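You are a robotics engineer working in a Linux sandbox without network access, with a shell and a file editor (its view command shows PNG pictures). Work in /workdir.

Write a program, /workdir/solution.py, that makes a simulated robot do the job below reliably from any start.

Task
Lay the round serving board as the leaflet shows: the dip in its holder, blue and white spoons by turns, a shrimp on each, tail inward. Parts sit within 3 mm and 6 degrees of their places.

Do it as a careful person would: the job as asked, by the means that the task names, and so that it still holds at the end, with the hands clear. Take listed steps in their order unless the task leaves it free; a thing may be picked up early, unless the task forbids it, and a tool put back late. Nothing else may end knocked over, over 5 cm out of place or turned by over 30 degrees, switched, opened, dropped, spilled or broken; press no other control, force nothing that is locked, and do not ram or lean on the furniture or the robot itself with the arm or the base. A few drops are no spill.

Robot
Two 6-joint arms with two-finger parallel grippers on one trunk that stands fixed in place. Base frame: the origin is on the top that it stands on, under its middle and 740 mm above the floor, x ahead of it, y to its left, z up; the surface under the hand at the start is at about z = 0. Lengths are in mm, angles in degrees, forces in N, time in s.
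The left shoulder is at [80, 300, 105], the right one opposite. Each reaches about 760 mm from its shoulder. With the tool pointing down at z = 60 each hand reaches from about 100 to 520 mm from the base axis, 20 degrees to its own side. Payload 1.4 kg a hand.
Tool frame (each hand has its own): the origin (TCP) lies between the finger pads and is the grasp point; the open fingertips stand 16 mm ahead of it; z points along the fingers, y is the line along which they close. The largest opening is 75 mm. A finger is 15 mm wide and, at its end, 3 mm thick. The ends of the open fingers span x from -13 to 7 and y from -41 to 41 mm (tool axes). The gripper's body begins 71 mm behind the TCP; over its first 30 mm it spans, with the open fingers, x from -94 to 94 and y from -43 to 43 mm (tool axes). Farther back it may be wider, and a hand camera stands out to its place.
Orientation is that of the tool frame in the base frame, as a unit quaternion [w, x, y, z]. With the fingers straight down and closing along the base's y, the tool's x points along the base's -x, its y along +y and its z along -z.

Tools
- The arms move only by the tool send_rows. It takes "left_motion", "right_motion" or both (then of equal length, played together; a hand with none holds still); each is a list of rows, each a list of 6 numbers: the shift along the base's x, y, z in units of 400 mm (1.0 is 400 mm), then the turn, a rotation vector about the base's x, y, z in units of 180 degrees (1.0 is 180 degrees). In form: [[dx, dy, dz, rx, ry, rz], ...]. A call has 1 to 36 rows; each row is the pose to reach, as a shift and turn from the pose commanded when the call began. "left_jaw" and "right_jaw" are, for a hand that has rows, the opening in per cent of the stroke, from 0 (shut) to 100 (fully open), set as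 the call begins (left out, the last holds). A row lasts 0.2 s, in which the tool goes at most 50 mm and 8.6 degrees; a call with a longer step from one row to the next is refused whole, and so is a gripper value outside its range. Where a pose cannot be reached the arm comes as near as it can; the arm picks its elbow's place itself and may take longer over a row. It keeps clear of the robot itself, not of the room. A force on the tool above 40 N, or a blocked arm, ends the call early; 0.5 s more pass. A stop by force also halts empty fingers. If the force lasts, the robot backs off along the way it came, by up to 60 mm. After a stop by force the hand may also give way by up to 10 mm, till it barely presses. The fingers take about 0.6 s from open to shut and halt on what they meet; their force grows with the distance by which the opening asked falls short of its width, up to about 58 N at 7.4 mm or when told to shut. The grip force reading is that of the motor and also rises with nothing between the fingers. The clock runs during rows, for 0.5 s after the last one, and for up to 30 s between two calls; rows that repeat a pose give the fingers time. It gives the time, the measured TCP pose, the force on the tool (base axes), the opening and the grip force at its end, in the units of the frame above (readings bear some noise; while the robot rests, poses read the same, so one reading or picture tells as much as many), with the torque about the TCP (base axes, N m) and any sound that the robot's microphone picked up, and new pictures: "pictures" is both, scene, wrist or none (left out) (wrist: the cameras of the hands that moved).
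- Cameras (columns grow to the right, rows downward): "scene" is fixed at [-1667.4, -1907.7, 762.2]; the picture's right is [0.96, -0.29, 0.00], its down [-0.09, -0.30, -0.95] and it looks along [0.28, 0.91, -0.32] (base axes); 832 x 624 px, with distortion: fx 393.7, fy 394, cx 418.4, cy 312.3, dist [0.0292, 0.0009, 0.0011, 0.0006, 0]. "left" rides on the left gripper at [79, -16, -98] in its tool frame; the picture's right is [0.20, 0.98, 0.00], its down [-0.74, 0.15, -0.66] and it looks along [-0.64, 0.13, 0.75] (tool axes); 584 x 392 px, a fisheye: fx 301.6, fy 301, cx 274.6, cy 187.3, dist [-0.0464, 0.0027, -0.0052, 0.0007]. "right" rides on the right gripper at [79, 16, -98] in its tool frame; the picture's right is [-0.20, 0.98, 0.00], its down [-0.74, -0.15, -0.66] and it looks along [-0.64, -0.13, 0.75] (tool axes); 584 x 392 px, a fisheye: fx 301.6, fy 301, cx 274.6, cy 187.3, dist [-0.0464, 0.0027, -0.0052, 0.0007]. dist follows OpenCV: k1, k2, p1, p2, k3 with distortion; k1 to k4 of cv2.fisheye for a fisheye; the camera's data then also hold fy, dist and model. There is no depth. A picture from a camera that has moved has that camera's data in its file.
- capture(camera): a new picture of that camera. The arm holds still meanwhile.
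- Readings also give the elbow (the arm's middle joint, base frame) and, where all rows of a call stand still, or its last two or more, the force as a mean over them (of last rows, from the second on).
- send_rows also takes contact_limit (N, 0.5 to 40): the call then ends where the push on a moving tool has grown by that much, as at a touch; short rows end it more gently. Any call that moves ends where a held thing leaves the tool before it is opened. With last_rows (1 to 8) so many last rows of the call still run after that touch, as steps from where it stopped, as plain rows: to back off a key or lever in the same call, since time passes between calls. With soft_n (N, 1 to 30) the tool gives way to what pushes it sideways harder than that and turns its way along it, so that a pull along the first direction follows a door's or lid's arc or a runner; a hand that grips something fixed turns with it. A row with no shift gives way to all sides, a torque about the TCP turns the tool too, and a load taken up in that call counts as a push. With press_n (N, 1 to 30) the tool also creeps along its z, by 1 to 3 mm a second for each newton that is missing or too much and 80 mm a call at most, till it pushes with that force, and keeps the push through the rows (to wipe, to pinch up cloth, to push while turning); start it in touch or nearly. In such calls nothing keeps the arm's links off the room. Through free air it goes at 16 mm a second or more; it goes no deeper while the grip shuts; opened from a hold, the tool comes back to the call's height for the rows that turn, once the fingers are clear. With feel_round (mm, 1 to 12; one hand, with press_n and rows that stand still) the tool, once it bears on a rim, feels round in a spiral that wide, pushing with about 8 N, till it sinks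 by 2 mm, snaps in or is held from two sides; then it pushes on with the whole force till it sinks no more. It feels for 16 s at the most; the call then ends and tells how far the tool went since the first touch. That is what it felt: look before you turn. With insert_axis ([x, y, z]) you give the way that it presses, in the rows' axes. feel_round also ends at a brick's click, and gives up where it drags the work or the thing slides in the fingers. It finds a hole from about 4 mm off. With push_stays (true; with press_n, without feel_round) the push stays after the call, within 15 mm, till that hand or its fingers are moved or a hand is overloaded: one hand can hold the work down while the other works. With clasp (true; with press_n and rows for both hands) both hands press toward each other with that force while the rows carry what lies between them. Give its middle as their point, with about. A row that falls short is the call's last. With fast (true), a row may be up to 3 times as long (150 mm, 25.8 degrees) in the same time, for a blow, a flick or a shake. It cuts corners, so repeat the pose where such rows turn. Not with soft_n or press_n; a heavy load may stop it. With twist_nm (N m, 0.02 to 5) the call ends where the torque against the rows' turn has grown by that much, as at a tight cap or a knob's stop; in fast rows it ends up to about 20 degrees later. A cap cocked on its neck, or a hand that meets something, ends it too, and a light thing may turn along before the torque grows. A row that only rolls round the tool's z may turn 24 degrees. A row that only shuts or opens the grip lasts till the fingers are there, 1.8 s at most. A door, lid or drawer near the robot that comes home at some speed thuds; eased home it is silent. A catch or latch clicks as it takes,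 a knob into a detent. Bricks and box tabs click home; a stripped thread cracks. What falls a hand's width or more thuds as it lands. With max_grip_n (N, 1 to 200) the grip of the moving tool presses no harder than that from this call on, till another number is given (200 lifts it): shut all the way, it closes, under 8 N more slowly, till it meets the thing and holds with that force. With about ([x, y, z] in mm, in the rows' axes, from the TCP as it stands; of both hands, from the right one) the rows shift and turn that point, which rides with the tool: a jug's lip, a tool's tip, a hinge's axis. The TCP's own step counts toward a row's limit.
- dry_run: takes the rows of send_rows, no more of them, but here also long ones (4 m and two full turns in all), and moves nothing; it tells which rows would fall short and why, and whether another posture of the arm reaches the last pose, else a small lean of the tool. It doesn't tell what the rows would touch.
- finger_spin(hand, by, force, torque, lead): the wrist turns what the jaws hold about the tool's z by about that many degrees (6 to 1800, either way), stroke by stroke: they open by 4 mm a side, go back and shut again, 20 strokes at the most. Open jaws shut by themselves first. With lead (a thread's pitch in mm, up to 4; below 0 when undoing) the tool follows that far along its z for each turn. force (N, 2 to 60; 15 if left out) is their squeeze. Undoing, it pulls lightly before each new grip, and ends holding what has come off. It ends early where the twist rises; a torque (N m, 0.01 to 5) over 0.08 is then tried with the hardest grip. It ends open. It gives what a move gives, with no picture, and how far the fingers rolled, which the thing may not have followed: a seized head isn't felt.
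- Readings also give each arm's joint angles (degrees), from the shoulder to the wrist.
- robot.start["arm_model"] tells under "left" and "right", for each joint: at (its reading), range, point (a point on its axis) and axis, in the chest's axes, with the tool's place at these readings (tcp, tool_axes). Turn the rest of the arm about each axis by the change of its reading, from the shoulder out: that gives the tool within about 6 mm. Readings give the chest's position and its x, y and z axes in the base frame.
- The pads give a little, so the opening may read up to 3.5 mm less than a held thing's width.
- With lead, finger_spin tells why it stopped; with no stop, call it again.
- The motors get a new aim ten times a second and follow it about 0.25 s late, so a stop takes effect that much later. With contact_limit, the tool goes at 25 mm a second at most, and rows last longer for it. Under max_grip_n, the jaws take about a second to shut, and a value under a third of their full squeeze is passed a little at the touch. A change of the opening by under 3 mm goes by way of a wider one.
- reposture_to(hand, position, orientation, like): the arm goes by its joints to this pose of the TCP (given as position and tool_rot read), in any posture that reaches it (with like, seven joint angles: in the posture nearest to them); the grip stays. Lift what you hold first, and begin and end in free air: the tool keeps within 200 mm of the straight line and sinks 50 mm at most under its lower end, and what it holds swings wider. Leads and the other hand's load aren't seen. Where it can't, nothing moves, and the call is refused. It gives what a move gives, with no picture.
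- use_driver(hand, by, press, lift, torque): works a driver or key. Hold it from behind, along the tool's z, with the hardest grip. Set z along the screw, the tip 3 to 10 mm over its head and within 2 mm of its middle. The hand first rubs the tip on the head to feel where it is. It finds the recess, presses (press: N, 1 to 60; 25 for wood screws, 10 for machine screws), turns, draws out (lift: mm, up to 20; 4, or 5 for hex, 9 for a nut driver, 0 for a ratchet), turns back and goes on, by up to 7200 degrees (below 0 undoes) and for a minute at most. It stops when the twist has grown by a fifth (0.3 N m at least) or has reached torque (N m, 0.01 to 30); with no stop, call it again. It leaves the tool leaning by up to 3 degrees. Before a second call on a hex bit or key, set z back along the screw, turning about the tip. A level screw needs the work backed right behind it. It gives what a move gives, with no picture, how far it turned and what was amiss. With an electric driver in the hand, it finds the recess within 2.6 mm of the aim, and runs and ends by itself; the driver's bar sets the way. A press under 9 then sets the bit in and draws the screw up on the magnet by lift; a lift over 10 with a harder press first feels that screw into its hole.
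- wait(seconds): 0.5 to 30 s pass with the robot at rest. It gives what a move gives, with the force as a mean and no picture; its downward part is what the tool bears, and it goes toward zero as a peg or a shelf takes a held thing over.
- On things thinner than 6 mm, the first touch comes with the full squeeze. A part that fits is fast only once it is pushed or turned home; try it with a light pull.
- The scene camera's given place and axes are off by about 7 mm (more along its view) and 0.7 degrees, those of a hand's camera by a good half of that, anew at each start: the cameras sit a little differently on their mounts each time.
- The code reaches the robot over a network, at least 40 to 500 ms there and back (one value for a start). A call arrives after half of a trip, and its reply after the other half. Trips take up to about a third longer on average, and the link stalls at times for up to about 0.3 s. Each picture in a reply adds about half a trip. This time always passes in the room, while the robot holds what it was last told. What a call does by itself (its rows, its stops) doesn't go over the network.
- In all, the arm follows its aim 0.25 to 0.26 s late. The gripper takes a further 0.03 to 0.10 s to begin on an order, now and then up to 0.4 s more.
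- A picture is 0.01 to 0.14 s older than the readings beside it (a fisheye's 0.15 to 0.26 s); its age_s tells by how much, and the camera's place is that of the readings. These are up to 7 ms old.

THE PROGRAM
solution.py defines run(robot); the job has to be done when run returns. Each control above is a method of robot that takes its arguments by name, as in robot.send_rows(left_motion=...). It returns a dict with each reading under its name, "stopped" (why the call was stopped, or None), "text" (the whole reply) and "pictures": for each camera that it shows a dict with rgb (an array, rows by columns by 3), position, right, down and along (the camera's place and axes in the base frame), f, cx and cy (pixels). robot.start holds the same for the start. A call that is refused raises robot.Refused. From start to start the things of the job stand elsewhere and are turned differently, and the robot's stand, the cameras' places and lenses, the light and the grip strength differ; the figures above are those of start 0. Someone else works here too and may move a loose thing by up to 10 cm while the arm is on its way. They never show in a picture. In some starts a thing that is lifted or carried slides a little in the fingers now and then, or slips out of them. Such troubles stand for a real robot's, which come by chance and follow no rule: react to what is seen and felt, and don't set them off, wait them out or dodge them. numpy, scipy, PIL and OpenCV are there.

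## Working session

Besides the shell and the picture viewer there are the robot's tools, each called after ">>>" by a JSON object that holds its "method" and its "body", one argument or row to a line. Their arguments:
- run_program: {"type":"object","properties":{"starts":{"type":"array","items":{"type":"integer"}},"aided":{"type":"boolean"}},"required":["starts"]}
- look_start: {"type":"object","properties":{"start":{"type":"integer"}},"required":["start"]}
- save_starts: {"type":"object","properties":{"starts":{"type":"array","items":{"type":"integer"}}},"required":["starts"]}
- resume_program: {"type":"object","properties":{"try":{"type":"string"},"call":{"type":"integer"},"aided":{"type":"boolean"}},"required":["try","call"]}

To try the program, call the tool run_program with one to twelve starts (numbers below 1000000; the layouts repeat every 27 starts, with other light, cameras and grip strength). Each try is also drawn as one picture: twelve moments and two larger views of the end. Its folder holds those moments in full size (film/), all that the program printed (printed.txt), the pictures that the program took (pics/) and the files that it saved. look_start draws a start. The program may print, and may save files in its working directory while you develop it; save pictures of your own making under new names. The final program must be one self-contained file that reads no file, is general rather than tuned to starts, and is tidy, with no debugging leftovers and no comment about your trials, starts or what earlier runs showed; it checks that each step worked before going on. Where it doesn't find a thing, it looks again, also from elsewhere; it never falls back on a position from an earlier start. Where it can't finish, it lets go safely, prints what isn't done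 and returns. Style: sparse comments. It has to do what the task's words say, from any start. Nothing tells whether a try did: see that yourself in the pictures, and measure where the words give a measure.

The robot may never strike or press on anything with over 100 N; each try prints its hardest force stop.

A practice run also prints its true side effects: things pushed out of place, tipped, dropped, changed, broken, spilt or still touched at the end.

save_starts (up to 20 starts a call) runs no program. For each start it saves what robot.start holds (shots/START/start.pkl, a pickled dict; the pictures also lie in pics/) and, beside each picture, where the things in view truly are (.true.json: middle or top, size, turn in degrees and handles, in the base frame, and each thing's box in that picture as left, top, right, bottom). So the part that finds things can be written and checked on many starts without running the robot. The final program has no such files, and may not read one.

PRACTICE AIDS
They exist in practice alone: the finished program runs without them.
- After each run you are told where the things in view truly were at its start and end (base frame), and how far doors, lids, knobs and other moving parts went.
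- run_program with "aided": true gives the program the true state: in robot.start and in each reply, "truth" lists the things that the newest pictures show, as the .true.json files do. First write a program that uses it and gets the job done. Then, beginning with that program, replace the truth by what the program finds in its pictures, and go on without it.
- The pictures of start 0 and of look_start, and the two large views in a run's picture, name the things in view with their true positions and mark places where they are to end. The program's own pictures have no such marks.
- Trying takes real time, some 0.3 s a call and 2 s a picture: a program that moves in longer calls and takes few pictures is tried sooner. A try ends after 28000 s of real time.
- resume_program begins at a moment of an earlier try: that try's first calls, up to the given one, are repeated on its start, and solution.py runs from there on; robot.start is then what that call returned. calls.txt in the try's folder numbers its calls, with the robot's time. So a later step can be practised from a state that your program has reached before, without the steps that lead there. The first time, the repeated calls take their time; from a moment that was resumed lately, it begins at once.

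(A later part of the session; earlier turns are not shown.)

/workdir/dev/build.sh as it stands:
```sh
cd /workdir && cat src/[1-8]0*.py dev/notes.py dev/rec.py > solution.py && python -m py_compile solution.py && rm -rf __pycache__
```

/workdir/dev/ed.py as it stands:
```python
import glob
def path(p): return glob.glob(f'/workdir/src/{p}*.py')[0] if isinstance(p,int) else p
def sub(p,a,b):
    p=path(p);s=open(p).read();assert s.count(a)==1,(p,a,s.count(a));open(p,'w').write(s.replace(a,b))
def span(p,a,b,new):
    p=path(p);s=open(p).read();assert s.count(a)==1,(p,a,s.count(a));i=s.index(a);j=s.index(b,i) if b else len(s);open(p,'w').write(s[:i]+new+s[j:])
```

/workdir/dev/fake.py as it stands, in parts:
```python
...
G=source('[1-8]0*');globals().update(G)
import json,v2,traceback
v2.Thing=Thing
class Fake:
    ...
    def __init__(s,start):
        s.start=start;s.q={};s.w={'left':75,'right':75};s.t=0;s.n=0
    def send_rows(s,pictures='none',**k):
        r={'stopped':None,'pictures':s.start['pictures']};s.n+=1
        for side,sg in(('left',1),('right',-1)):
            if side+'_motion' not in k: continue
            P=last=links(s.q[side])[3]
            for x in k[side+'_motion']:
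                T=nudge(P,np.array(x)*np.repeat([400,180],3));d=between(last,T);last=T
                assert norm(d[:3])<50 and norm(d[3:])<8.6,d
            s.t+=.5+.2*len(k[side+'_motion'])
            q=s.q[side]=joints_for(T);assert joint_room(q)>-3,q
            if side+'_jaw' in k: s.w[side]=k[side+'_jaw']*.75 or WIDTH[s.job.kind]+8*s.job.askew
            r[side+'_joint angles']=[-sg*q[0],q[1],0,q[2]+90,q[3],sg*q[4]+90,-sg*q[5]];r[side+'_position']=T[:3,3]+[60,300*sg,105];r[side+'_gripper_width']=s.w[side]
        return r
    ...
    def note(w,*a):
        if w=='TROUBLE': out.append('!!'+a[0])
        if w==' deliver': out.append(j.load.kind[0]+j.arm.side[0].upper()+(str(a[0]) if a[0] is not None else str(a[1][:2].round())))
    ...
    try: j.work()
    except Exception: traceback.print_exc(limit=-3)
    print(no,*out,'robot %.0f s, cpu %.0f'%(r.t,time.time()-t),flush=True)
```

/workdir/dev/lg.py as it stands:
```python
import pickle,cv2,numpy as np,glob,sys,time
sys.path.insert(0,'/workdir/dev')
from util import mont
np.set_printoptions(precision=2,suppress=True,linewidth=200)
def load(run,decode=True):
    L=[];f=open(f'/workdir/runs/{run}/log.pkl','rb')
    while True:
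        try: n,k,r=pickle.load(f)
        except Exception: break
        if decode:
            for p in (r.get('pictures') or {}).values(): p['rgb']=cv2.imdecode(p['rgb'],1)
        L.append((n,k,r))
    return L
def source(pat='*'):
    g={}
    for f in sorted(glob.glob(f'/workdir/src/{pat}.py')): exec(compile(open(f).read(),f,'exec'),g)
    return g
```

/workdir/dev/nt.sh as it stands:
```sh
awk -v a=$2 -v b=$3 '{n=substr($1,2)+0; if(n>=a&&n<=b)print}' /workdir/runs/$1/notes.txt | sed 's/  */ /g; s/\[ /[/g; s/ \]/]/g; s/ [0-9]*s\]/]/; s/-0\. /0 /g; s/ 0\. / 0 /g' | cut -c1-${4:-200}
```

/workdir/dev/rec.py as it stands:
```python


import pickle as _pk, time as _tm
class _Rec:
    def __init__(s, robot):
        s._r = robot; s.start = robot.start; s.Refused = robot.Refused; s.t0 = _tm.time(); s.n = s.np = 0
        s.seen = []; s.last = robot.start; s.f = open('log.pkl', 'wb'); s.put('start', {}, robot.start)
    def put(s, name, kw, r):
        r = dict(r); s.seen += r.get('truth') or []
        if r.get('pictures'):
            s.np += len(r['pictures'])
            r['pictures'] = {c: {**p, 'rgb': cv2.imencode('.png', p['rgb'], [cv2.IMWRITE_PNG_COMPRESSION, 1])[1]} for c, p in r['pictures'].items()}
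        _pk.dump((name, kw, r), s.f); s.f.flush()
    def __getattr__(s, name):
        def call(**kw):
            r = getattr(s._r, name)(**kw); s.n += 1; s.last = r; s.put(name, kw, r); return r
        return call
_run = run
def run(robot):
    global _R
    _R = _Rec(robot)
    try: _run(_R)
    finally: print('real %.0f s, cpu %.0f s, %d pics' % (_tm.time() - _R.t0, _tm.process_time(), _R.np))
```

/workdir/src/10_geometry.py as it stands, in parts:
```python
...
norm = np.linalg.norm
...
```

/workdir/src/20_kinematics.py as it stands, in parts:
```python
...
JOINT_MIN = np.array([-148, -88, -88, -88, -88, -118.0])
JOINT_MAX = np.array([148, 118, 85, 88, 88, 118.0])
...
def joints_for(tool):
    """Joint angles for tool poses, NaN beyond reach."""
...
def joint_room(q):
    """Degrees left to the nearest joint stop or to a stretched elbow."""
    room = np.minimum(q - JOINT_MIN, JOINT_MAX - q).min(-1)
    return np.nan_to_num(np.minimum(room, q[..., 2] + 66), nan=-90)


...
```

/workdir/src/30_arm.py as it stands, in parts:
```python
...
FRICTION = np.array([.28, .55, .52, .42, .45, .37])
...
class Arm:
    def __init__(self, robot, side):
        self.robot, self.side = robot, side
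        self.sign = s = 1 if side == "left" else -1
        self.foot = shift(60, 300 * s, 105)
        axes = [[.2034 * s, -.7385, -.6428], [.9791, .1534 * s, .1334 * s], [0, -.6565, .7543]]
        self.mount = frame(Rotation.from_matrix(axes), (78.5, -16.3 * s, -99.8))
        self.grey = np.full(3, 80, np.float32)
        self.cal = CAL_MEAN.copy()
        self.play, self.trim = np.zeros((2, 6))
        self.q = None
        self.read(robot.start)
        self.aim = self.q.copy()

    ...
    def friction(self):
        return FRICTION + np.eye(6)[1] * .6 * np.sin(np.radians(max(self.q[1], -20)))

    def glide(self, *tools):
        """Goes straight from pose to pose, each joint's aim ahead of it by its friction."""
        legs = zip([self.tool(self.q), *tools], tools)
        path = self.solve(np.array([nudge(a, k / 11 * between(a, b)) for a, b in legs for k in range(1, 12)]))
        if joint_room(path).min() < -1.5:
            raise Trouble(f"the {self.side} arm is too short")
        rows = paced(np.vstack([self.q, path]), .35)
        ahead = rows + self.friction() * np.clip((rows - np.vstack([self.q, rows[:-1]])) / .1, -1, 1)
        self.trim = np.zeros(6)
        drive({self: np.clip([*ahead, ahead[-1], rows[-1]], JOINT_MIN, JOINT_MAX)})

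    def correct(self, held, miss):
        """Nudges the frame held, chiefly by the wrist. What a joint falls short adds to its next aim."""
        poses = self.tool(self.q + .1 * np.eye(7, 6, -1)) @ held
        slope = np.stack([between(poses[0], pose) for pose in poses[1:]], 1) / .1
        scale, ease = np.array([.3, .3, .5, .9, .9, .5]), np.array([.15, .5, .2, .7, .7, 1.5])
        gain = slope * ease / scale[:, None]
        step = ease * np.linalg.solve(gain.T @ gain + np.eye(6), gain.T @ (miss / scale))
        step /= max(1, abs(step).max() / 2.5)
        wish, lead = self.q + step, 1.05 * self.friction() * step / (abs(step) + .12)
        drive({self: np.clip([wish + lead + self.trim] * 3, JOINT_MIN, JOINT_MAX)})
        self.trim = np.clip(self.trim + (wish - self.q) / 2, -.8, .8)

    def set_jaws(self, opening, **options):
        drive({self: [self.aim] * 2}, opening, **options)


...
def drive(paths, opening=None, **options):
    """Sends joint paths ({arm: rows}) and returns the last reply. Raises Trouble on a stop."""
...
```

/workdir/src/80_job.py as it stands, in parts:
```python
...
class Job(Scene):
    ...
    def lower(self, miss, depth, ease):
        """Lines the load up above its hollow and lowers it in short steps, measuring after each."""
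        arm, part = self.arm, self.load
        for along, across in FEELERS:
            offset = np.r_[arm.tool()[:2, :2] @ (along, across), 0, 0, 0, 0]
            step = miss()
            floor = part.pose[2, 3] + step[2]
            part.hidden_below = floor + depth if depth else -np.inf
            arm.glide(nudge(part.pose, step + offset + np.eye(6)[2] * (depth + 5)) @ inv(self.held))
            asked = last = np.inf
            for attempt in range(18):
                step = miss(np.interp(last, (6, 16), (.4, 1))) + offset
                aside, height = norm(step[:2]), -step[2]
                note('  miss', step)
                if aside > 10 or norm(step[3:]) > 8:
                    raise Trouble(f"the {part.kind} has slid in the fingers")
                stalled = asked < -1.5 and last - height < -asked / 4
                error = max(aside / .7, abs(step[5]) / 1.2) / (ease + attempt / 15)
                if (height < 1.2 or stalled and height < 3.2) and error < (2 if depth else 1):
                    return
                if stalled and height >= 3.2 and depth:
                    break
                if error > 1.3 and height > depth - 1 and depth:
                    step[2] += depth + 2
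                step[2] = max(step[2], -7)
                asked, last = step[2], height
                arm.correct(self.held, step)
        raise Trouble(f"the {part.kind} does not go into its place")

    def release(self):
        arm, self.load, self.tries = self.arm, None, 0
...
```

```bash
cd /workdir/dev && python - <<'E'
from ed import *
F='/workdir/dev/fake.py'
sub(F,"s.start=start;s.q={};","s.start=start;s.q={};s.m={};")
sub(F,"                assert norm(d[:3])<50 and norm(d[3:])<8.6,d\n","                assert norm(d[:3])<50 and norm(d[3:])<8.6,d\n                m=s.m.get(side,s.q[side]);A=joints_for(T)-m;f=FRICTION+np.eye(6)[1]*.6*np.sin(np.radians(max(m[1],-20)));s.m[side]=m+A-np.clip(A,-f,f)*.9\n")
sub(F,"q=s.q[side]=joints_for(T);assert joint_room(q)>-3,q","q=s.q[side]=joints_for(T);assert joint_room(q)>-3,q;q=s.m[side]")
sub(F,"    except Exception: traceback.print_exc(limit=-3)","    except Trouble: pass\n    except Exception: traceback.print_exc(limit=-2)")
sub(F,"out.append('!!'+a[0])","out.append('!!'+a[0][-18:])")
sub(80,"(ease + attempt / 15)","(ease + (attempt / 10)**2)")
sub(80,'''                arm.correct(self.held, step)
        raise''','''                arm.correct(self.held, step)
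            else:
                break
        raise''')
E
(timeout 560 python fake.py 0 1 2 3 4 5 6 7 8 9 10 11 12 > /tmp/f1.txt 2>&1 &) ; timeout 560 python fake.py 13 14 15 16 17 18 19 20 21 22 23 24 25 26 > /tmp/f2.txt 2>&1; sleep 20; cat /tmp/f1.txt /tmp/f2.txt | cut -c1-200 | head -50; sh build.sh
```

```text
0 hL0 dR0 bL2 bL4 bR0 wL3 wL5 wL1 sR5 !! go into its place sR5 !! go into its place sR[ 117. -226.] sR5 !! go into its place sR5 !! go into its place sR[ 117. -226.] sR5 !! go into its place sR5 !! go
1 hL0 dR0 bL1 bR5 bL3 wL2 wL0 wL4 sR4 !! go into its place sR4 !! go into its place sR[ 373. -235.] sR5 !! go into its place sR5 !! go into its place sR[ 373. -235.] sR5 !! go into its place sR5 !! go
2 hR0 dR0 bR2 bR4 bR0 wR5 !! go into its place wR5 wR3 wR1 sR0 !! go into its place sR0 !! go into its place sR[ 188. -521.] sR5 !! go into its place sR5 !! go into its place sR[ 188. -521.] sR5 !! go
3 hL0 dL0 bL3 !! go into its place bL3 bL1 bL5 !! go into its place bL5 wL2 wL4 wL0 sL0 !! go into its place sL0 !! go into its place sL[188.  79.] sL0 !! go into its place sL0 !! go into its place ro
4 hR0 dR0 !! go into its place dR0 bR2 bR4 bR0 wR5 wR3 wL[287. -19.] wR1 sR0 sR1 !! go into its place sR1 !! go into its place sR[ 124. -548.] sR2 !! go into its place sR2 sR1 !! go into its place sR1
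5 hL0 dR0 bL3 !! go into its place bL3 bL5 !! go into its place bL5 bL1 wL2 wL0 wL[475. 608.] wL4 sL1 !! go into its place sL1 !! go into its place sL[188.  79.] sL2 !! go into its place sL2 !! go int
6 hR0 dR0 bR4 !! go into its place bR4 bR2 bR0 wR3 wR1 wR5 sR0 !! go into its place sR0 !! go into its place sR[ 374. -475.] sR1 !! go into its place sR1 sR0 !! go into its place sR0 !! go into its pl
7 hR0 !! go into its place hR0 dR0 bR2 bR4 bR0 wR1 wR3 !! go into its place wR3 wR5 sR5 !! go into its place sR5 !! go into its place sR[ 113. -498.] sR5 !! go into its place sR5 !! go into its place 
8 hR0 dR0 bR0 bR4 bR2 !! go into its place bR2 wR5 wR3 wR1 sR1 !! go into its place sR1 !! go into its place sR[ 211. -168.] sR0 !! go into its place sR0 !! go into its place sR[ 211. -168.] sR0 !! go
9 hL0 dR0 bL4 bL2 bL[ 95. 517.] bL0 wL3 wL5 wL1 sR0 !! go into its place sR0 !! go into its place sR[  93. -136.] sR4 !! go into its place sR4 !! go into its place sR[  93. -136.] sR4 !! go into its p
10 hL0 dR0 bL0 bL2 bL4 wL1 wL5 wL3 sR3 !! go into its place sR3 !! go into its place sR[ 131. -169.] sR3 !! go into its place sR3 !! go into its place sR[ 120. -407.] sR3 !! go into its place sR3 !! g
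11 hR0 !! go into its place hR0 dR0 bR3 !! go into its place bR3 bR1 bR5 wR2 wR0 wR4 sR0 sR5 !! go into its place sR5 !! go into its place sR[ 113. -498.] sR5 !! go into its place sR5 !! go into its p
12 hL0 dR0 bL2 !! go into its place bL2 bL0 bL4 wL1 wL3 wL5 sR4 !! go into its place sR4 !! go into its place sR[  93. -136.] sR3 !! go into its place sR3 !! go into its place sR[  93. -136.] sR3 !! g

  File "/workdir/src/80_job.py", line 335, in work
    if self.load is not None:
        ^^^^^^^^^^^^^^
  File "/workdir/src/80_job.py", line 236, in deliver
    self.lower(miss, 0 if seat is None else DEPTH[kind], 6 if seat is None else 1)
    ~~~~~~~~~~^^^^^^^^^^^^^^^^^^^^^^^^^^^^^^^^^^^^^^^^^^^^^^^^^^^^^^^^^^^^^^^^^^^^
  File "/workdir/src/80_job.py", line 282, in lower
    else:
Trouble: the shrimp does not go into its place
11 hR0 dR0 bR3 bR1 bR5 wR2 wR0 wR4 sR0 !!the shrimp does not go into its place sR0 !!the shrimp does not go into its place sR[ 355. -521.] sR1 !!the shrimp does not go into its place sR1 !!the shrimp 
12 hL0 dR0 bL2 bL0 bL4 wL1 wL3 wL5 sR4 sR5 !!the shrimp does not go into its place sR5 !!the shrimp does not go into its place sR[  93. -136.] sR3 sR5 !!the shrimp does not go into its place sR5 sR2 s
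Traceback (most recent call last):
  File "/workdir/src/80_job.py", line 335, in work
    if self.load is not None:
        ^^^^^^^^^^^^^^
  File "/workdir/src/80_job.py", line 236, in deliver
    self.lower(miss, 0 if seat is None else DEPTH[kind], 6 if seat is None else 1)
    ~~~~~~~~~~^^^^^^^^^^^^^^^^^^^^^^^^^^^^^^^^^^^^^^^^^^^^^^^^^^^^^^^^^^^^^^^^^^^^
  File "/workdir/src/80_job.py", line 282, in lower
    else:
Trouble: the shrimp does not go into its place
13 hL0 dR0 bL5 bL3 bL1 wL4 wL0 wL2 sR1 sL4 !!the shrimp does not go into its place sL4 !!the shrimp does not go into its place sL[333. 513.] sL4 !!the shrimp does not go into its place sL4 !!the shrim
13 hL0 dR0 bL5 !! go into its place bL5 bL3 bL1 wL4 wL0 !! go into its place wL0 wL2 sR1 !! go into its place sR1 !! go into its place sR[  93. -136.] sR0 !! go into its place sR0 !! go into its place
14 hR0 dR0 bR1 bR5 bR3 wR2 wR0 wL4 sR0 !! go into its place sR0 !! go into its place sR[ 374. -475.] sR0 !! go into its place sR0 !! go into its place sR[ 374. -475.] sR0 !! go into its place sR0 !! g
15 hR0 !! go into its place hR0 dR0 bR3 !! go into its place bR3 bR5 !! go into its place bR5 bR1 wR2 wR0 wR4 sR5 !! go into its place sR5 !! go into its place sR[ 236. -589.] sR5 !! go into its place
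16 hL0 dL0 bL4 bL2 bL0 wL3 wL5 !! go into its place wL5 wL[181. 571.] wL1 sL1 !! go into its place sL1 !! go into its place sL[326.   3.] sL1 !! go into its place sL1 !! go into its place sL[326.   3.
17 hL0 dR0 bL4 bL0 bR2 wL5 wL3 wL1 sR2 !! go into its place sR2 !! go into its place sR[ 433. -245.] sR2 !! go into its place sR2 !! go into its place sR[ 433. -245.] sR2 !! go into its place sR2 !! g
18 hL0 dL0 bL4 bL2 bL[170. 721.] bL0 wL3 wL1 !! go into its place wL1 wL5 sL3 !! go into its place sL3 sR1 !! go into its place sR1 !! go into its place sR[241.   5.] sL2 !! go into its place sL2 !! g
19 hR0 dR0 bR1 bR5 wR0 wR4 wL2 sR4 !! go into its place sR4 !! go into its place sR[ 124. -496.] sR3 !! go into its place sR3 !! go into its place sR[ 124. -496.] sR3 !! go into its place sR3 !! go in
20 hL0 dR0 bL3 bL1 bL5 wL2 wL4 wL0 sL4 !! go into its place sL4 !! go into its place sL[197. 368.] sL4 !! go into its place sL4 !! go into its place sL[197. 368.] sL4 !! go into its place sL4 !! go in
21 hL0 dL0 bL2 bL0 bL4 wL3 wL5 wL1 sL5 !! go into its place sL5 !! go into its place sL[120. 193.] sL3 !! go into its place sL3 !! go into its place sL[120. 193.] sL3 !! go into its place sL3 !! go in
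22 hR0 dR0 bR2 bR4 !! go into its place bR4 wR3 wR1 wR5 sR0 !! go into its place sR0 !! go into its place sR[ 124. -548.] sR5 !! go into its place sR5 !! go into its place sR[ 124. -496.] sR5 !! go in
23 hL0 dL0 bL2 bL4 bL0 wL3 wL1 wL5 sL4 !! go into its place sL4 !! go into its place sL[197. 368.] sL4 !! go into its place sL4 !! go into its place sL[120. 193.] sL4 !! go into its place sL4 !! go in
24 hL0 dL0 bL2 bL4 bL0 wL3 wL5 !! go into its place wL5 wL1 sL5 !! go into its place sL5 !! go into its place sL[188.  79.] sL5 !! go into its place sL5 !! go into its place sL[188.  79.] sL5 !! go in
25 hL0 dL0 bL5 bL3 bL1 !! go into its place bL1 wL4 wL2 wL0 sL3 !! go into its place sL3 !! go into its place sL[449. 281.] sL1 !! go into its place sL1 !! go into its place sL[186.  42.] sL3 !! go in
26 hL0 dL0 bL3 bL5 !! go into its place bL5 bL1 wL4 !! go into its place wL4 wL0 wL[368. 607.] wL2 sL1 !! go into its place sL1 !! go into its place sL[363.  59.] sL1 !! go into its place sL1 !! go in
```

```bash
cd /workdir/dev && pkill -f fake.py; python - <<'E'
from ed import *
F='/workdir/dev/fake.py'
sub(F,"        if w=='TROUBLE'","        if os.environ.get('V') and w in('  miss',' deliver'): print(w,*a)\n        if w=='TROUBLE'")
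sub(F,"import json,","import os,json,")
E
V=1 timeout 200 python fake.py 0 > /tmp/f0.txt; grep -n deliver /tmp/f0.txt | sed -n 8,11p; awk '/deliver/{n++} n==9' /tmp/f0.txt | head -22
```

```text
53: deliver 1 [327.86 -93.71  17.  ] [-54.75  52.75 -44.33  74.6    3.48 -32.27]
59: deliver 5 [ 159.77 -117.33   40.5 ] [56.96 -3.01 34.2  58.91  0.64 19.24]
78: deliver 5 [ 159.77 -117.33   40.5 ] [56.96 -3.01 34.2  58.91  0.64 19.24]
97: deliver None [ 116.74 -225.89   13.5 ] [ 39.98 -30.62  59.69  61.32   0.44  27.33]
 deliver 5 [ 159.77 -117.33   40.5 ] [56.96 -3.01 34.2  58.91  0.64 19.24]
  miss [-0.77  0.55 -4.88  0.06  0.09  0.13]
  miss [ 1.26  0.41  1.75  0.85 -0.88  0.01]
  miss [-1.09 -1.97 -2.4  -0.07 -0.   -0.01]
  miss [ 1.63  2.76  1.9   1.31 -0.81 -0.02]
  miss [-2.15 -3.21 -2.64 -0.41  0.3  -0.04]
  miss [ 2.09  3.48  2.13  1.47 -0.92 -0.02]
  miss [-2.19 -3.55 -2.65 -0.54  0.32 -0.03]
  miss [ 2.3   3.52  2.25  1.44 -0.96  0.  ]
  miss [-2.21 -3.58 -2.62 -0.59  0.36 -0.03]
  miss [ 2.24  3.57  2.29  1.42 -0.91 -0.  ]
  miss [-2.27 -3.55 -2.61 -0.62  0.41 -0.01]
  miss [ 2.25  3.58  2.3   1.38 -0.88  0.02]
  miss [-2.27 -3.54 -2.6  -0.66  0.43 -0.01]
  miss [ 2.25  3.58  2.31  1.34 -0.86  0.02]
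  miss [-2.27 -3.54 -2.59 -0.69  0.45 -0.01]
  miss [ 2.26  3.58  2.32  1.31 -0.83  0.02]
  miss [-2.27 -3.54 -2.59 -0.73  0.48 -0.01]
  miss [ 2.26  3.58  2.32  1.28 -0.81  0.02]
```

```bash
cd /workdir/dev && python - <<'E'
from ed import *
sub(30,"self.play, self.trim = np.zeros((2, 6))","self.play, self.trim, self.drag = np.zeros((3, 6))")
sub(30,"        self.trim = np.zeros(6)\n","        self.trim, self.drag = np.zeros((2, 6))\n")
span(30,"        wish, lead =","    def set_jaws",'''        wish, sense = self.q + step, step / (abs(step) + .12)
        drive({self: np.clip([wish + self.trim + sense * (self.friction() + self.drag)] * 3, JOINT_MIN, JOINT_MAX)})
        self.trim = np.clip(self.trim + .35 * (wish - self.q), -.8, .8)
        self.drag = np.clip(self.drag + .4 * sense * (wish - self.q), -.3, .3)

''')
E
(timeout 400 python fake.py 0 1 2 3 4 5 6 7 8 9 10 11 12 > /tmp/f1.txt 2>&1 &) ; timeout 400 python fake.py 13 14 15 16 17 18 19 20 21 22 23 24 25 26 > /tmp/f2.txt 2>&1; while pgrep -f "python fake.py 0" >/dev/null && [ $((++n)) -lt 8 ]; do sleep 10; done; cat /tmp/f1.txt /tmp/f2.txt | cut -c1-150 | head -40; sh build.sh
```

```text
0 hL0 dR0 bL2 bL4 bR0 wL3 wL5 wL1 sR5 sR0 sR1 sR3 sR4 sR2 robot 652 s, cpu 21
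1 hL0 dR0 bL1 bR5 bL3 wL2 wL0 wL4 sR4 sR5 sR2 sR0 sR3 sR1 robot 633 s, cpu 23
2 hR0 dR0 bR2 bR4 bR0 wR5 wR3 wR1 sR1 sR0 sR3 sR4 sR5 sR2 robot 636 s, cpu 23
3 hL0 dL0 bL3 bL1 bL5 wL2 wL4 wL0 sL0 sL5 sL1 sL4 sL3 sL2 robot 637 s, cpu 32
4 hR0 dR0 bR2 bR4 bR0 wR5 wR3 wL[287. -19.] wR1 sR0 sR1 sR3 sR2 sR4 sR5 robot 648 s, cpu 37
5 hL0 dR0 bL3 bL5 bL1 wL2 wL0 wL[475. 608.] wL4 sL1 sL4 sL5 sR0 sL3 sL2 robot 701 s, cpu 37
6 hR0 dR0 bR4 bR2 bR0 wR3 wR1 wR5 sR0 sR5 sR4 sR1 sR3 sR2 robot 648 s, cpu 21
7 hR0 dR0 bR2 bR4 bR0 wR1 wR3 wR5 sR5 sR0 sR1 sR2 sR4 sR3 robot 590 s, cpu 19
8 hR0 dR0 bR0 bR4 bR2 wR5 wR3 wR1 sR1 sR3 sR0 sR2 sR5 sR4 robot 623 s, cpu 27
9 hL0 dR0 bL4 bL2 bL[ 95. 517.] bL0 wL3 wL5 wL1 sR0 sR5 sR1 sR4 sR2 sR3 robot 678 s, cpu 22
10 hL0 dR0 bL0 bL2 bL4 wL1 wL5 wL3 sR3 sR2 sR4 sR5 sR1 sR0 robot 686 s, cpu 18
11 hR0 dR0 bR3 bR1 bR5 wR2 wR0 wR4 sR0 sR5 sR1 sR2 sR4 sR3 robot 623 s, cpu 21
12 hL0 dR0 bL2 bL0 bL4 wL1 wL3 wL5 sR4 sR5 sR3 sR0 sR2 robot 615 s, cpu 18
13 hL0 dR0 bL5 bL3 bL1 wL4 wL0 wL2 sR1 sL4 sR2 sR0 sR3 robot 657 s, cpu 28
14 hR0 dR0 bR1 bR5 bR3 wR2 wR0 wL4 sR0 sR5 sR1 sR4 sR2 sR3 robot 607 s, cpu 21
15 hR0 dR0 bR3 bR5 bR1 wR2 wR0 wR4 sR5 sR4 sR0 sR2 sR3 sR1 robot 640 s, cpu 16
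16 hL0 dL0 bL4 bL2 bL0 wL3 wL5 wL[181. 571.] wL1 sL1 sL2 sL3 sR0 sR5 sL4 robot 679 s, cpu 35
17 hL0 dR0 bL4 bL0 bR2 wL5 wL3 wL1 sR2 sR1 sR0 sR3 sR5 sR4 robot 625 s, cpu 17
18 hL0 dL0 bL4 bL2 bL[170. 721.] bL0 wL3 wL1 wL5 sL3 sR1 sL4 sL5 sR2 sL0 robot 703 s, cpu 30
19 hR0 dR0 bR1 bR5 wR0 wR4 wL2 sR4 sR5 sR3 sR1 sR0 sR2 robot 599 s, cpu 21
20 hL0 dR0 bL3 bL1 bL5 wL2 wL4 wL0 sL4 sL3 sR[241. -75.] sL5 sL2 sR0 sL1 robot 667 s, cpu 25
21 hL0 dL0 bL2 bL0 bL4 wL3 wL5 wL1 sL5 sL2 sL1 sR4 sL0 robot 586 s, cpu 16
22 hR0 dR0 bR2 bR4 wR3 wR1 wR5 sR0 sR5 sR2 sR3 sR1 sR[ 192. -729.] sR4 robot 623 s, cpu 17
23 hL0 dL0 bL2 bL4 bL0 wL3 wL1 wL5 sL4 sL1 sL3 sR5 sL2 sR0 robot 645 s, cpu 41
24 hL0 dL0 bL2 bL4 bL0 wL3 wL5 wL1 sL5 sL0 sL2 sL3 sL1 sR[  78. -123.] sL4 robot 658 s, cpu 32
25 hL0 dL0 bL5 bL3 bL1 wL4 wL2 wL0 sL3 sL5 sL1 sR2 sL4 sR[118.  30.] sL0 robot 677 s, cpu 37
26 hL0 dL0 bL3 bL5 bL1 wL4 wL0 wL[368. 607.] wL2 sL1 sL5 sL3 sL2 sR0 sR[93. 34.] sL4 robot 688 s, cpu 32
```

>>> {"method": "run_program", "body": {
  "starts": [3,7,8,0,5,12],
  "aided": true
}}

```text
start 3: the program crashed; ended at 980 s after 542 calls; force stops 0; side effects: none; picture: runs/020_start3/film.png
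truly, at the start (base frame, mm): round serving board middle [288.0, 236.0, 12.0], turned -95.0 degrees; blue tasting spoon middle [167.0, 519.0, 17.0], turned -105.0 degrees; baked kataifi shrimp middle [123.0, -50.0, 18.0], turned 12.0 degrees; white tasting spoon middle [162.0, 739.0, 17.0], turned 25.0 degrees; baked kataifi shrimp middle [162.0, -158.0, 18.0], turned 50.0 degrees; blue tasting spoon middle [263.0, 462.0, 17.0], turned 86.0 degrees; baked kataifi shrimp middle [239.0, -12.0, 18.0], turned -10.0 degrees; white tasting spoon middle [249.0, 600.0, 17.0], turned 88.0 degrees; baked kataifi shrimp middle [229.0, -121.0, 18.0], turned -62.0 degrees; blue tasting spoon middle [417.0, 478.0, 17.0], turned 113.0 degrees; baked kataifi shrimp middle [397.0, -77.0, 14.0], turned 123.0 degrees; white tasting spoon middle [343.0, 638.0, 17.0], turned -86.0 degrees; baked kataifi shrimp middle [505.0, -87.0, 14.0], turned 80.0 degrees; copper dip holder middle [579.0, 513.0, 14.0], turned -26.0 degrees; pepper dip cup middle [430.0, 50.0, 21.0], turned 1.0 degrees; leaflet middle [599.0, 230.0, 133.0], turned -90.0 degrees
truly, at the end (base frame, mm): round serving board middle [288.0, 236.0, 12.0], turned -95.0 degrees; blue tasting spoon middle [185.0, 306.0, 34.0], turned 145.0 degrees; baked kataifi shrimp middle [364.0, 273.0, 41.0], turned 25.0 degrees; white tasting spoon middle [389.0, 167.0, 34.0], turned -34.0 degrees; baked kataifi shrimp middle [162.0, -158.0, 18.0], turned 50.0 degrees; blue tasting spoon middle [279.0, 113.0, 34.0], turned -95.0 degrees; baked kataifi shrimp middle [281.0, 152.0, 41.0], turned -95.0 degrees; white tasting spoon middle [299.0, 359.0, 34.0], turned 85.0 degrees; baked kataifi shrimp middle [357.0, 189.0, 41.0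], turned -35.0 degrees; blue tasting spoon middle [400.0, 290.0, 34.0], turned 25.0 degrees; baked kataifi shrimp middle [397.0, -77.0, 14.0], turned 123.0 degrees; white tasting spoon middle [176.0, 183.0, 34.0], turned -153.0 degrees; copper dip holder middle [288.0, 236.0, 31.0], turned -78.0 degrees; pepper dip cup middle [288.0, 237.0, 49.0], turned -124.0 degrees; spacer sleeve middle [125.0, -530.0, 31.0], turned -90.0 degrees; spacer sleeve middle [85.0, -585.0, 31.0], turned -90.0 degrees
real 1246 s, cpu 101 s, 273 pics
Traceback (most recent call last):
  File "solution.py", line 1620, in run
    try: _run(_R)
         ~~~~^^^^
  File "solution.py", line 1564, in run
    job.work()
    ~~~~~~~~^^
  File "solution.py", line 1553, in work
    self.fetch(part, arm, grip, opening)
    ~~~~~~~~~~^^^^^^^^^^^^^^^^^^^^^^^^^^
  File "solution.py", line 1348, in fetch
    self.locate(part, home, views)
    ~~~~~~~~~~~^^^^^^^^^^^^^^^^^^^
  File "solution.py", line 1340, in locate
    raise Trouble(f"the {part.kind} is not where it was")
<run_path>.Trouble: the shrimp is not where it was

start 7: the program crashed; ended at 1389 s after 677 calls; force stops 0; side effects: tb spoon is still touched; picture: runs/020_start7/film.png
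truly, at the start (base frame, mm): round serving board middle [275.0, -377.0, 12.0], turned -87.0 degrees; baked kataifi shrimp middle [45.0, -536.0, 14.0], turned -132.0 degrees; white tasting spoon middle [190.0, 118.0, 17.0], turned -161.0 degrees; baked kataifi shrimp middle [66.0, -693.0, 14.0], turned -99.0 degrees; blue tasting spoon middle [303.0, -104.0, 17.0], turned 88.0 degrees; baked kataifi shrimp middle [286.0, -646.0, 18.0], turned -96.0 degrees; white tasting spoon middle [292.0, 41.0, 17.0], turned 92.0 degrees; baked kataifi shrimp middle [284.0, -742.0, 18.0], turned -87.0 degrees; blue tasting spoon middle [404.0, -153.0, 17.0], turned 85.0 degrees; baked kataifi shrimp middle [259.0, -553.0, 14.0], turned -171.0 degrees; white tasting spoon middle [428.0, -8.0, 17.0], turned -160.0 degrees; baked kataifi shrimp middle [357.0, -723.0, 18.0], turned 82.0 degrees; copper dip holder middle [485.0, -149.0, 14.0], turned -162.0 degrees; pepper dip cup middle [450.0, -621.0, 21.0], turned -121.0 degrees; brass crank middle [367.0, 338.0, 17.0], turned -78.0 degrees; domed brass lid middle [240.0, 350.0, 12.0], turned -90.0 degrees
truly, at the end (base frame, mm): round serving board middle [275.0, -377.0, 12.0], turned -87.0 degrees; blue tasting spoon middle [165.0, -321.0, 34.0], turned 156.0 degrees; baked kataifi shrimp middle [205.0, -423.0, 41.0], turned -148.0 degrees; white tasting spoon middle [171.0, -443.0, 34.0], turned -147.0 degrees; baked kataifi shrimp middle [347.0, -333.0, 41.0], turned 33.0 degrees; blue tasting spoon middle [281.0, -501.0, 34.0], turned -87.0 degrees; baked kataifi shrimp middle [278.0, -464.0, 41.0], turned -88.0 degrees; white tasting spoon middle [384.0, -433.0, 34.0], turned -28.0 degrees; baked kataifi shrimp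 middle [349.0, -415.0, 41.0], turned -29.0 degrees; blue tasting spoon middle [380.0, -311.0, 34.0], turned 31.0 degrees; baked kataifi shrimp middle [201.0, -337.0, 41.0], turned 156.0 degrees; white tasting spoon middle [269.0, -258.0, 51.0], turned 93.0 degrees; baked kataifi shrimp middle [272.0, -299.0, 44.0], turned 90.0 degrees; copper dip holder middle [275.0, -377.0, 31.0], turned 143.0 degrees; pepper dip cup middle [275.0, -377.0, 49.0], turned 107.0 degrees; domed brass lid middle [240.0, 350.0, 12.0], turned -90.0 degrees
real 1724 s, cpu 143 s, 333 pics
Traceback (most recent call last):
  File "solution.py", line 1620, in run
    try: _run(_R)
         ~~~~^^^^
  File "solution.py", line 1564, in run
    job.work()
    ~~~~~~~~^^
  File "solution.py", line 1541, in work
    self.deliver()
    ~~~~~~~~~~~~^^
  File "solution.py", line 1440, in deliver
    self.lower(miss, 0 if seat is None else DEPTH[kind], 6 if seat is None else 1)
    ~~~~~~~~~~^^^^^^^^^^^^^^^^^^^^^^^^^^^^^^^^^^^^^^^^^^^^^^^^^^^^^^^^^^^^^^^^^^^^
  File "solution.py", line 1474, in lower
    raise Trouble(f"the {part.kind} has slid in the fingers")
<run_path>.Trouble: the white spoon has slid in the fingers

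start 8: the program crashed; ended at 640 s after 297 calls; force stops 0; side effects: tb spoon is still touched; picture: runs/020_start8/film.png
truly, at the start (base frame, mm): round serving board middle [335.0, -357.0, 12.0], turned 87.0 degrees; baked kataifi shrimp middle [10.0, -501.0, 14.0], turned 62.0 degrees; white tasting spoon middle [123.0, 86.0, 17.0], turned 64.0 degrees; baked kataifi shrimp middle [58.0, -725.0, 14.0], turned 81.0 degrees; blue tasting spoon middle [297.0, -100.0, 17.0], turned 85.0 degrees; baked kataifi shrimp middle [256.0, -644.0, 18.0], turned 69.0 degrees; white tasting spoon middle [301.0, 62.0, 17.0], turned 83.0 degrees; baked kataifi shrimp middle [284.0, -742.0, 18.0], turned -87.0 degrees; blue tasting spoon middle [368.0, -112.0, 17.0], turned 90.0 degrees; baked kataifi shrimp middle [343.0, -646.0, 18.0], turned -88.0 degrees; white tasting spoon middle [489.0, 50.0, 17.0], turned -164.0 degrees; baked kataifi shrimp middle [344.0, -742.0, 18.0], turned -93.0 degrees; copper dip holder middle [448.0, -156.0, 14.0], turned 105.0 degrees; pepper dip cup middle [479.0, -658.0, 21.0], turned 123.0 degrees; brass crank middle [367.0, 338.0, 17.0], turned -78.0 degrees; domed brass lid middle [240.0, 350.0, 12.0], turned -90.0 degrees
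truly, at the end (base frame, mm): round serving board middle [335.0, -357.0, 12.0], turned 87.0 degrees; blue tasting spoon middle [225.0, -413.0, 34.0], turned -153.0 degrees; baked kataifi shrimp middle [10.0, -501.0, 14.0], turned 62.0 degrees; white tasting spoon middle [128.0, 25.0, 138.0], turned -115.0 degrees; baked kataifi shrimp middle [58.0, -725.0, 14.0], turned 81.0 degrees; blue tasting spoon middle [341.0, -234.0, 34.0], turned 87.0 degrees; baked kataifi shrimp middle [256.0, -644.0, 18.0], turned 69.0 degrees; white tasting spoon middle [445.0, -301.0, 34.0], turned 27.0 degrees; baked kataifi shrimp middle [284.0, -742.0, 18.0], turned -87.0 degrees; blue tasting spoon middle [439.0, -424.0, 34.0], turned -33.0 degrees; baked kataifi shrimp middle [343.0, -646.0, 18.0], turned -88.0 degrees; white tasting spoon middle [489.0, 50.0, 17.0], turned -164.0 degrees; baked kataifi shrimp middle [344.0, -742.0, 18.0], turned -93.0 degrees; copper dip holder middle [334.0, -358.0, 31.0], turned -77.0 degrees; pepper dip cup middle [335.0, -359.0, 49.0], turned 13.0 degrees; domed brass lid middle [240.0, 350.0, 12.0], turned -90.0 degrees
real 695 s, cpu 71 s, 157 pics
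Traceback (most recent call last):
  File "solution.py", line 1620, in run
    try: _run(_R)
         ~~~~^^^^
  File "solution.py", line 1564, in run
    job.work()
    ~~~~~~~~^^
  File "solution.py", line 1541, in work
    self.deliver()
    ~~~~~~~~~~~~^^
  File "solution.py", line 1440, in deliver
    self.lower(miss, 0 if seat is None else DEPTH[kind], 6 if seat is None else 1)
    ~~~~~~~~~~^^^^^^^^^^^^^^^^^^^^^^^^^^^^^^^^^^^^^^^^^^^^^^^^^^^^^^^^^^^^^^^^^^^^
  File "solution.py", line 1467, in lower
    arm.glide(nudge(part.pose, step + offset + np.eye(6)[2] * (depth + 5)) @ inv(self.held))
    ~~~~~~~~~^^^^^^^^^^^^^^^^^^^^^^^^^^^^^^^^^^^^^^^^^^^^^^^^^^^^^^^^^^^^^^^^^^^^^^^^^^^^^^^
  File "solution.py", line 274, in glide
    raise Trouble(f"the {self.side} arm is too short")
<run_path>.Trouble: the right arm is too short

start 0: the program crashed; ended at 712 s after 270 calls; force stops 0; side effects: none; picture: runs/020_start0/film.png
truly, at the start (base frame, mm): round serving board middle [237.0, -57.0, 12.0], turned -82.0 degrees; blue tasting spoon middle [164.0, 173.0, 17.0], turned 151.0 degrees; baked kataifi shrimp middle [216.0, -312.0, 18.0], turned -82.0 degrees; white tasting spoon middle [185.0, 345.0, 17.0], turned -95.0 degrees; baked kataifi shrimp middle [223.0, -408.0, 18.0], turned -91.0 degrees; blue tasting spoon middle [293.0, 178.0, 17.0], turned 81.0 degrees; baked kataifi shrimp middle [324.0, -337.0, 18.0], turned -175.0 degrees; white tasting spoon middle [275.0, 347.0, 17.0], turned 74.0 degrees; baked kataifi shrimp middle [305.0, -608.0, 14.0], turned 46.0 degrees; blue tasting spoon middle [370.0, 199.0, 17.0], turned 94.0 degrees; baked kataifi shrimp middle [463.0, -434.0, 14.0], turned 117.0 degrees; white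 tasting spoon middle [474.0, 331.0, 17.0], turned 179.0 degrees; baked kataifi shrimp middle [339.0, -402.0, 18.0], turned -90.0 degrees; copper dip holder middle [445.0, 160.0, 14.0], turned -90.0 degrees; pepper dip cup middle [436.0, -187.0, 21.0], turned -168.0 degrees; aluminium oven tray middle [278.0, -358.0, 6.0], turned -87.0 degrees
truly, at the end (base frame, mm): round serving board middle [237.0, -57.0, 12.0], turned -82.0 degrees; blue tasting spoon middle [164.0, 173.0, 17.0], turned 151.0 degrees; baked kataifi shrimp middle [216.0, -312.0, 18.0], turned -82.0 degrees; white tasting spoon middle [185.0, 345.0, 17.0], turned -95.0 degrees; baked kataifi shrimp middle [223.0, -408.0, 18.0], turned -91.0 degrees; blue tasting spoon middle [293.0, 178.0, 17.0], turned 81.0 degrees; baked kataifi shrimp middle [324.0, -337.0, 18.0], turned -175.0 degrees; white tasting spoon middle [275.0, 347.0, 17.0], turned 74.0 degrees; baked kataifi shrimp middle [305.0, -608.0, 14.0], turned 46.0 degrees; blue tasting spoon middle [370.0, 199.0, 17.0], turned 94.0 degrees; baked kataifi shrimp middle [463.0, -434.0, 14.0], turned 117.0 degrees; white tasting spoon middle [474.0, 331.0, 17.0], turned 179.0 degrees; baked kataifi shrimp middle [339.0, -402.0, 18.0], turned -90.0 degrees; copper dip holder middle [238.0, -57.0, 31.0], turned -136.0 degrees; pepper dip cup middle [239.0, -56.0, 49.0], turned 92.0 degrees; leaflet middle [602.0, 10.0, 133.0], turned -94.0 degrees
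real 708 s, cpu 93 s, 137 pics
Traceback (most recent call last):
  File "solution.py", line 1620, in run
    try: _run(_R)
         ~~~~^^^^
  File "solution.py", line 1564, in run
    job.work()
    ~~~~~~~~^^
  File "solution.py", line 1551, in work
    part, self.seat, arm, grip, opening = self.plan(stage)
                                          ~~~~~~~~~^^^^^^^
  File "solution.py", line 1273, in plan
    raise Trouble(f"a {kind} is not to be seen")
<run_path>.Trouble: a dip is not to be seen

start 5: the program crashed; ended at 1785 s after 754 calls; force stops 0; side effects: none; picture: runs/020_start5/film.png
truly, at the start (base frame, mm): round serving board middle [306.0, 225.0, 12.0], turned -84.0 degrees; blue tasting spoon middle [72.0, 434.0, 17.0], turned -151.0 degrees; baked kataifi shrimp middle [132.0, -75.0, 14.0], turned 15.0 degrees; white tasting spoon middle [143.0, 661.0, 17.0], turned 32.0 degrees; baked kataifi shrimp middle [8.0, -149.0, 14.0], turned 6.0 degrees; blue tasting spoon middle [271.0, 494.0, 17.0], turned -98.0 degrees; baked kataifi shrimp middle [311.0, -113.0, 18.0], turned 92.0 degrees; white tasting spoon middle [308.0, 607.0, 17.0], turned -6.0 degrees; baked kataifi shrimp middle [208.0, -276.0, 14.0], turned -79.0 degrees; blue tasting spoon middle [349.0, 503.0, 17.0], turned 87.0 degrees; baked kataifi shrimp middle [384.0, -30.0, 18.0], turned -75.0 degrees; white tasting spoon middle [520.0, 708.0, 17.0], turned -37.0 degrees; baked kataifi shrimp middle [400.0, -163.0, 18.0], turned 87.0 degrees; copper dip holder middle [455.0, 447.0, 14.0], turned -94.0 degrees; pepper dip cup middle [560.0, -31.0, 21.0], turned -113.0 degrees; aluminium oven tray middle [313.0, -82.0, 6.0], turned -83.0 degrees
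truly, at the end (base frame, mm): round serving board middle [306.0, 225.0, 12.0], turned -84.0 degrees; baked kataifi shrimp middle [8.0, -149.0, 14.0], turned 6.0 degrees; blue tasting spoon middle [291.0, 348.0, 34.0], turned 97.0 degrees; white tasting spoon middle [404.0, 298.0, 34.0], turned 37.0 degrees; blue tasting spoon middle [420.0, 175.0, 34.0], turned -24.0 degrees; baked kataifi shrimp middle [384.0, -30.0, 18.0], turned -75.0 degrees; white tasting spoon middle [191.0, 274.0, 34.0], turned 156.0 degrees; baked kataifi shrimp middle [400.0, -163.0, 18.0], turned 87.0 degrees; spacer sleeve middle [125.0, -530.0, 31.0], turned -90.0 degrees; spacer sleeve middle [85.0, -585.0, 31.0], turned -90.0 degrees; black drive hub middle [95.0, -725.0, 7.0], turned -90.0 degrees; copper hot plate middle [280.0, -635.0, 11.0], turned -90.0 degrees; brass barrel middle [300.0, 1060.0, 50.0], turned -90.0 degrees; brass crank middle [367.0, 938.0, 17.0], turned -78.0 degrees; brass nozzle middle [85.0, -860.0, 28.0], turned -90.0 degrees
real 2023 s, cpu 395 s, 369 pics
Traceback (most recent call last):
  File "solution.py", line 1620, in run
    try: _run(_R)
         ~~~~^^^^
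  File "solution.py", line 1564, in run
    job.work()
    ~~~~~~~~^^
  File "solution.py", line 1551, in work
    part, self.seat, arm, grip, opening = self.plan(stage)
                                          ~~~~~~~~~^^^^^^^
  File "solution.py", line 1273, in plan
    raise Trouble(f"a {kind} is not to be seen")
<run_path>.Trouble: a white spoon is not to be seen

start 12: the program crashed; ended at 858 s after 404 calls; force stops 0; side effects: none; picture: runs/020_start12/film.png
truly, at the start (base frame, mm): round serving board middle [260.0, 34.0, 12.0], turned 20.0 degrees; blue tasting spoon middle [210.0, 286.0, 17.0], turned 93.0 degrees; white tasting spoon middle [190.0, 479.0, 17.0], turned -2.0 degrees; baked kataifi shrimp middle [228.0, -342.0, 18.0], turned -94.0 degrees; blue tasting spoon middle [300.0, 295.0, 17.0], turned 76.0 degrees; baked kataifi shrimp middle [247.0, -223.0, 18.0], turned -2.0 degrees; white tasting spoon middle [309.0, 485.0, 17.0], turned 93.0 degrees; baked kataifi shrimp middle [292.0, -338.0, 18.0], turned 50.0 degrees; blue tasting spoon middle [377.0, 335.0, 17.0], turned 90.0 degrees; baked kataifi shrimp middle [343.0, -246.0, 18.0], turned -88.0 degrees; white tasting spoon middle [450.0, 486.0, 17.0], turned -2.0 degrees; baked kataifi shrimp middle [418.0, -193.0, 14.0], turned -102.0 degrees; copper dip holder middle [489.0, 340.0, 14.0], turned -83.0 degrees; pepper dip cup middle [554.0, -282.0, 21.0], turned 56.0 degrees; aluminium oven tray middle [285.0, -295.0, 6.0], turned -90.0 degrees; leaflet middle [602.0, -6.0, 133.0], turned -89.0 degrees
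truly, at the end (base frame, mm): round serving board middle [260.0, 34.0, 12.0], turned 19.0 degrees; blue tasting spoon middle [166.0, 114.0, 34.0], turned 140.0 degrees; baked kataifi shrimp middle [143.0, -218.0, 14.0], turned 113.0 degrees; baked kataifi shrimp middle [228.0, -342.0, 18.0], turned -94.0 degrees; blue tasting spoon middle [238.0, -88.0, 34.0], turned -101.0 degrees; baked kataifi shrimp middle [247.0, -223.0, 18.0], turned -2.0 degrees; white tasting spoon middle [309.0, 485.0, 17.0], turned 93.0 degrees; baked kataifi shrimp middle [292.0, -338.0, 18.0], turned 50.0 degrees; blue tasting spoon middle [377.0, 75.0, 34.0], turned 20.0 degrees; baked kataifi shrimp middle [343.0, -246.0, 18.0], turned -88.0 degrees; white tasting spoon middle [450.0, 486.0, 17.0], turned -2.0 degrees; baked kataifi shrimp middle [418.0, -193.0, 14.0], turned -102.0 degrees; copper dip holder middle [260.0, 34.0, 31.0], turned -143.0 degrees; pepper dip cup middle [261.0, 34.0, 49.0], turned 106.0 degrees; aluminium oven tray middle [285.0, -295.0, 6.0], turned -90.0 degrees; leaflet middle [602.0, -6.0, 133.0], turned -89.0 degrees
real 940 s, cpu 97 s, 206 pics
Traceback (most recent call last):
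  File "solution.py", line 1620, in run
    try: _run(_R)
         ~~~~^^^^
  File "solution.py", line 1564, in run
    job.work()
    ~~~~~~~~^^
  File "solution.py", line 1551, in work
    part, self.seat, arm, grip, opening = self.plan(stage)
                                          ~~~~~~~~~^^^^^^^
  File "solution.py", line 1292, in plan
    raise Trouble(f"no hand can take the {kind}")
<run_path>.Trouble: no hand can take the blue spoon
```

```bash
cd /workdir; for s in 3 7 8 0 5 12; do echo "== $s"; sh dev/nt.sh 020_start$s 0 9999 150 | grep -B1 TROUBLE | grep -v '^--' | uniq; done
```

```text
== 3
[338] closed 42.9 0.78 [1.3 -0.1 1.1 -0.2 -0.6 0.8] est-true [1. -5.2 0.1] yaw 0.5 tilt 0.2/0 z [0.0, 34.0]
[339] TROUBLE stopped in row 8 (left hand): the held thing left the tool; the commanded pose is now the measured one
[340] TROUBLE the white spoon is not in the fingers
[518] miss 25 [9.1 -47.6 -51.6 8. 0.5 0.5]
[518] TROUBLE the fingers do not get to the shrimp
[526] locate 1 0.0 [0. 0 0 0 0 0.] est-true [4. -4.1 -2.7] yaw -0.6 tilt 0.0/0 z [4.0, 33.0]
[526] TROUBLE the shrimp is not where it was
[534] locate 1 0.0 [0 0 0 0 0. 0.] est-true [3.9 -5.2 -3.] yaw -0.5 tilt 0.0/0 z [4.0, 33.0]
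[534] TROUBLE the shrimp is not where it was
[542] locate 1 0.0 [0 0 0 0 0. -0.] est-true [4.2 -4.1 -2.7] yaw -0.3 tilt 0.0/0 z [4.0, 33.0]
[542] TROUBLE the shrimp is not where it was
== 7
[127] locate 1 0.0 [0. 0 0. 0 0 -0.] est-true [74.8 45.7 0.] yaw 11.7 tilt 0.0/0 z [0.0, 34.0]
[127] TROUBLE the blue spoon is not where it was
[540] miss [1.5 11.6 -2.5 33.3 -3.7 0.2]
[540] TROUBLE the white spoon has slid in the fingers
[631] miss [-0.4 7.8 4.3 22.1 -0.2 0.2]
[631] TROUBLE the white spoon has slid in the fingers
[636] miss [0.3 10.8 -4.9 35.4 1.3 -0.8]
[636] TROUBLE the white spoon has slid in the fingers
[666] miss [0.2 8.4 5.5 23.9 0 0.7]
[666] TROUBLE the white spoon has slid in the fingers
[677] miss [2.9 -6.5 -6.8 -21.3 -3.1 -0.8]
[677] TROUBLE the white spoon has slid in the fingers
== 8
[152] locate 1 0.0 [0. 0 0 0 0 0.] est-true [-56.3 -39.1 -0.] yaw -8.4 tilt 0.1/0 z [0.0, 34.0]
[152] TROUBLE the blue spoon is not where it was
[287] miss [-2. -11.9 -2.7 -33.9 5.2 -2.]
[287] TROUBLE the white spoon has slid in the fingers
[290] board 0.66 0.86 [0.4 -0.1 0.1 -0.1 -0.1 0.] | err [-3. 11.4 -41.7] yaw -0.8 true tilt 33 z [67.0, 162.0]
[290] TROUBLE the right arm is too short
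[293] gauge 42.8 0.0 0.31 [3.5 6.8 4.3 15.4 -1.3 -3.2]
[293] TROUBLE the right arm is too short
[295] gauge 42.8 0.0 0.31 [-0.2 -0.5 3.3 6.2 2.5 0.3]
[295] TROUBLE the right arm is too short
[297] gauge 42.8 0.0 0.35 [1.4 3.7 3.2 12.7 -0.8 -2.5]
[297] TROUBLE the right arm is too short
== 0
[99] miss [11.4 -4.5 -16.7 -5.3 -12.2 0.]
[99] TROUBLE the dip has slid in the fingers
[142] locate 1 0.36 [0.6 -0.6 -0.3 0 0 -0.] est-true [-0.5 0.6 0.5] yaw 0.0 tilt 2.3/0 z [28.0, 69.0]
[142] TROUBLE the dip is not where it was
[176] TROUBLE a dip is not to be seen
[205] TROUBLE a dip is not to be seen
[234] TROUBLE a dip is not to be seen
[270] TROUBLE a dip is not to be seen
== 5
[117] deliver 0 [295.9 229.3 28.] [79.2 60.4 -49.6 64.1 -39.8 -112.6]
[117] TROUBLE the right arm has no clear way
[118] deliver 0 [295.9 229.3 28.] [79.2 60.4 -49.6 64.1 -39.8 -112.6]
[118] TROUBLE the right arm has no clear way
[345] miss [0.6 -12. -2.6 -32.3 -7.5 0.8]
[345] TROUBLE the white spoon has slid in the fingers
[602] locate 1 0.0 [0. 0 0 0 0 -0.] est-true [-40.6 75.6 -0.] yaw 9.2 tilt 0.0/0 z [0.0, 34.0]
[602] TROUBLE the white spoon is not where it was
[710] set 0.96 [-1.3 -0.3 -0.2 0 0.1 -0.3] | err [-0.1 -1. -0.1] yaw -0.3 true tilt 0 z [17.0, 51.0]
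[734] TROUBLE a white spoon is not to be seen
[754] TROUBLE a white spoon is not to be seen
== 12
[307] miss 0 [-0.2 1. -4.3 0.3 -0.5 0.1]
[307] TROUBLE the fingers do not get to the blue spoon
[339] TROUBLE a blue spoon is not to be seen
[370] TROUBLE a blue spoon is not to be seen
[400] TROUBLE a blue spoon is not to be seen
[404] plan blue spoon [354.4 83.6 0.] seat 4 [inf inf]
[404] TROUBLE no hand can take the blue spoon
[404] plan blue spoon [354.4 83.6 0.] seat 4 [inf inf]
[404] TROUBLE no hand can take the blue spoon
```

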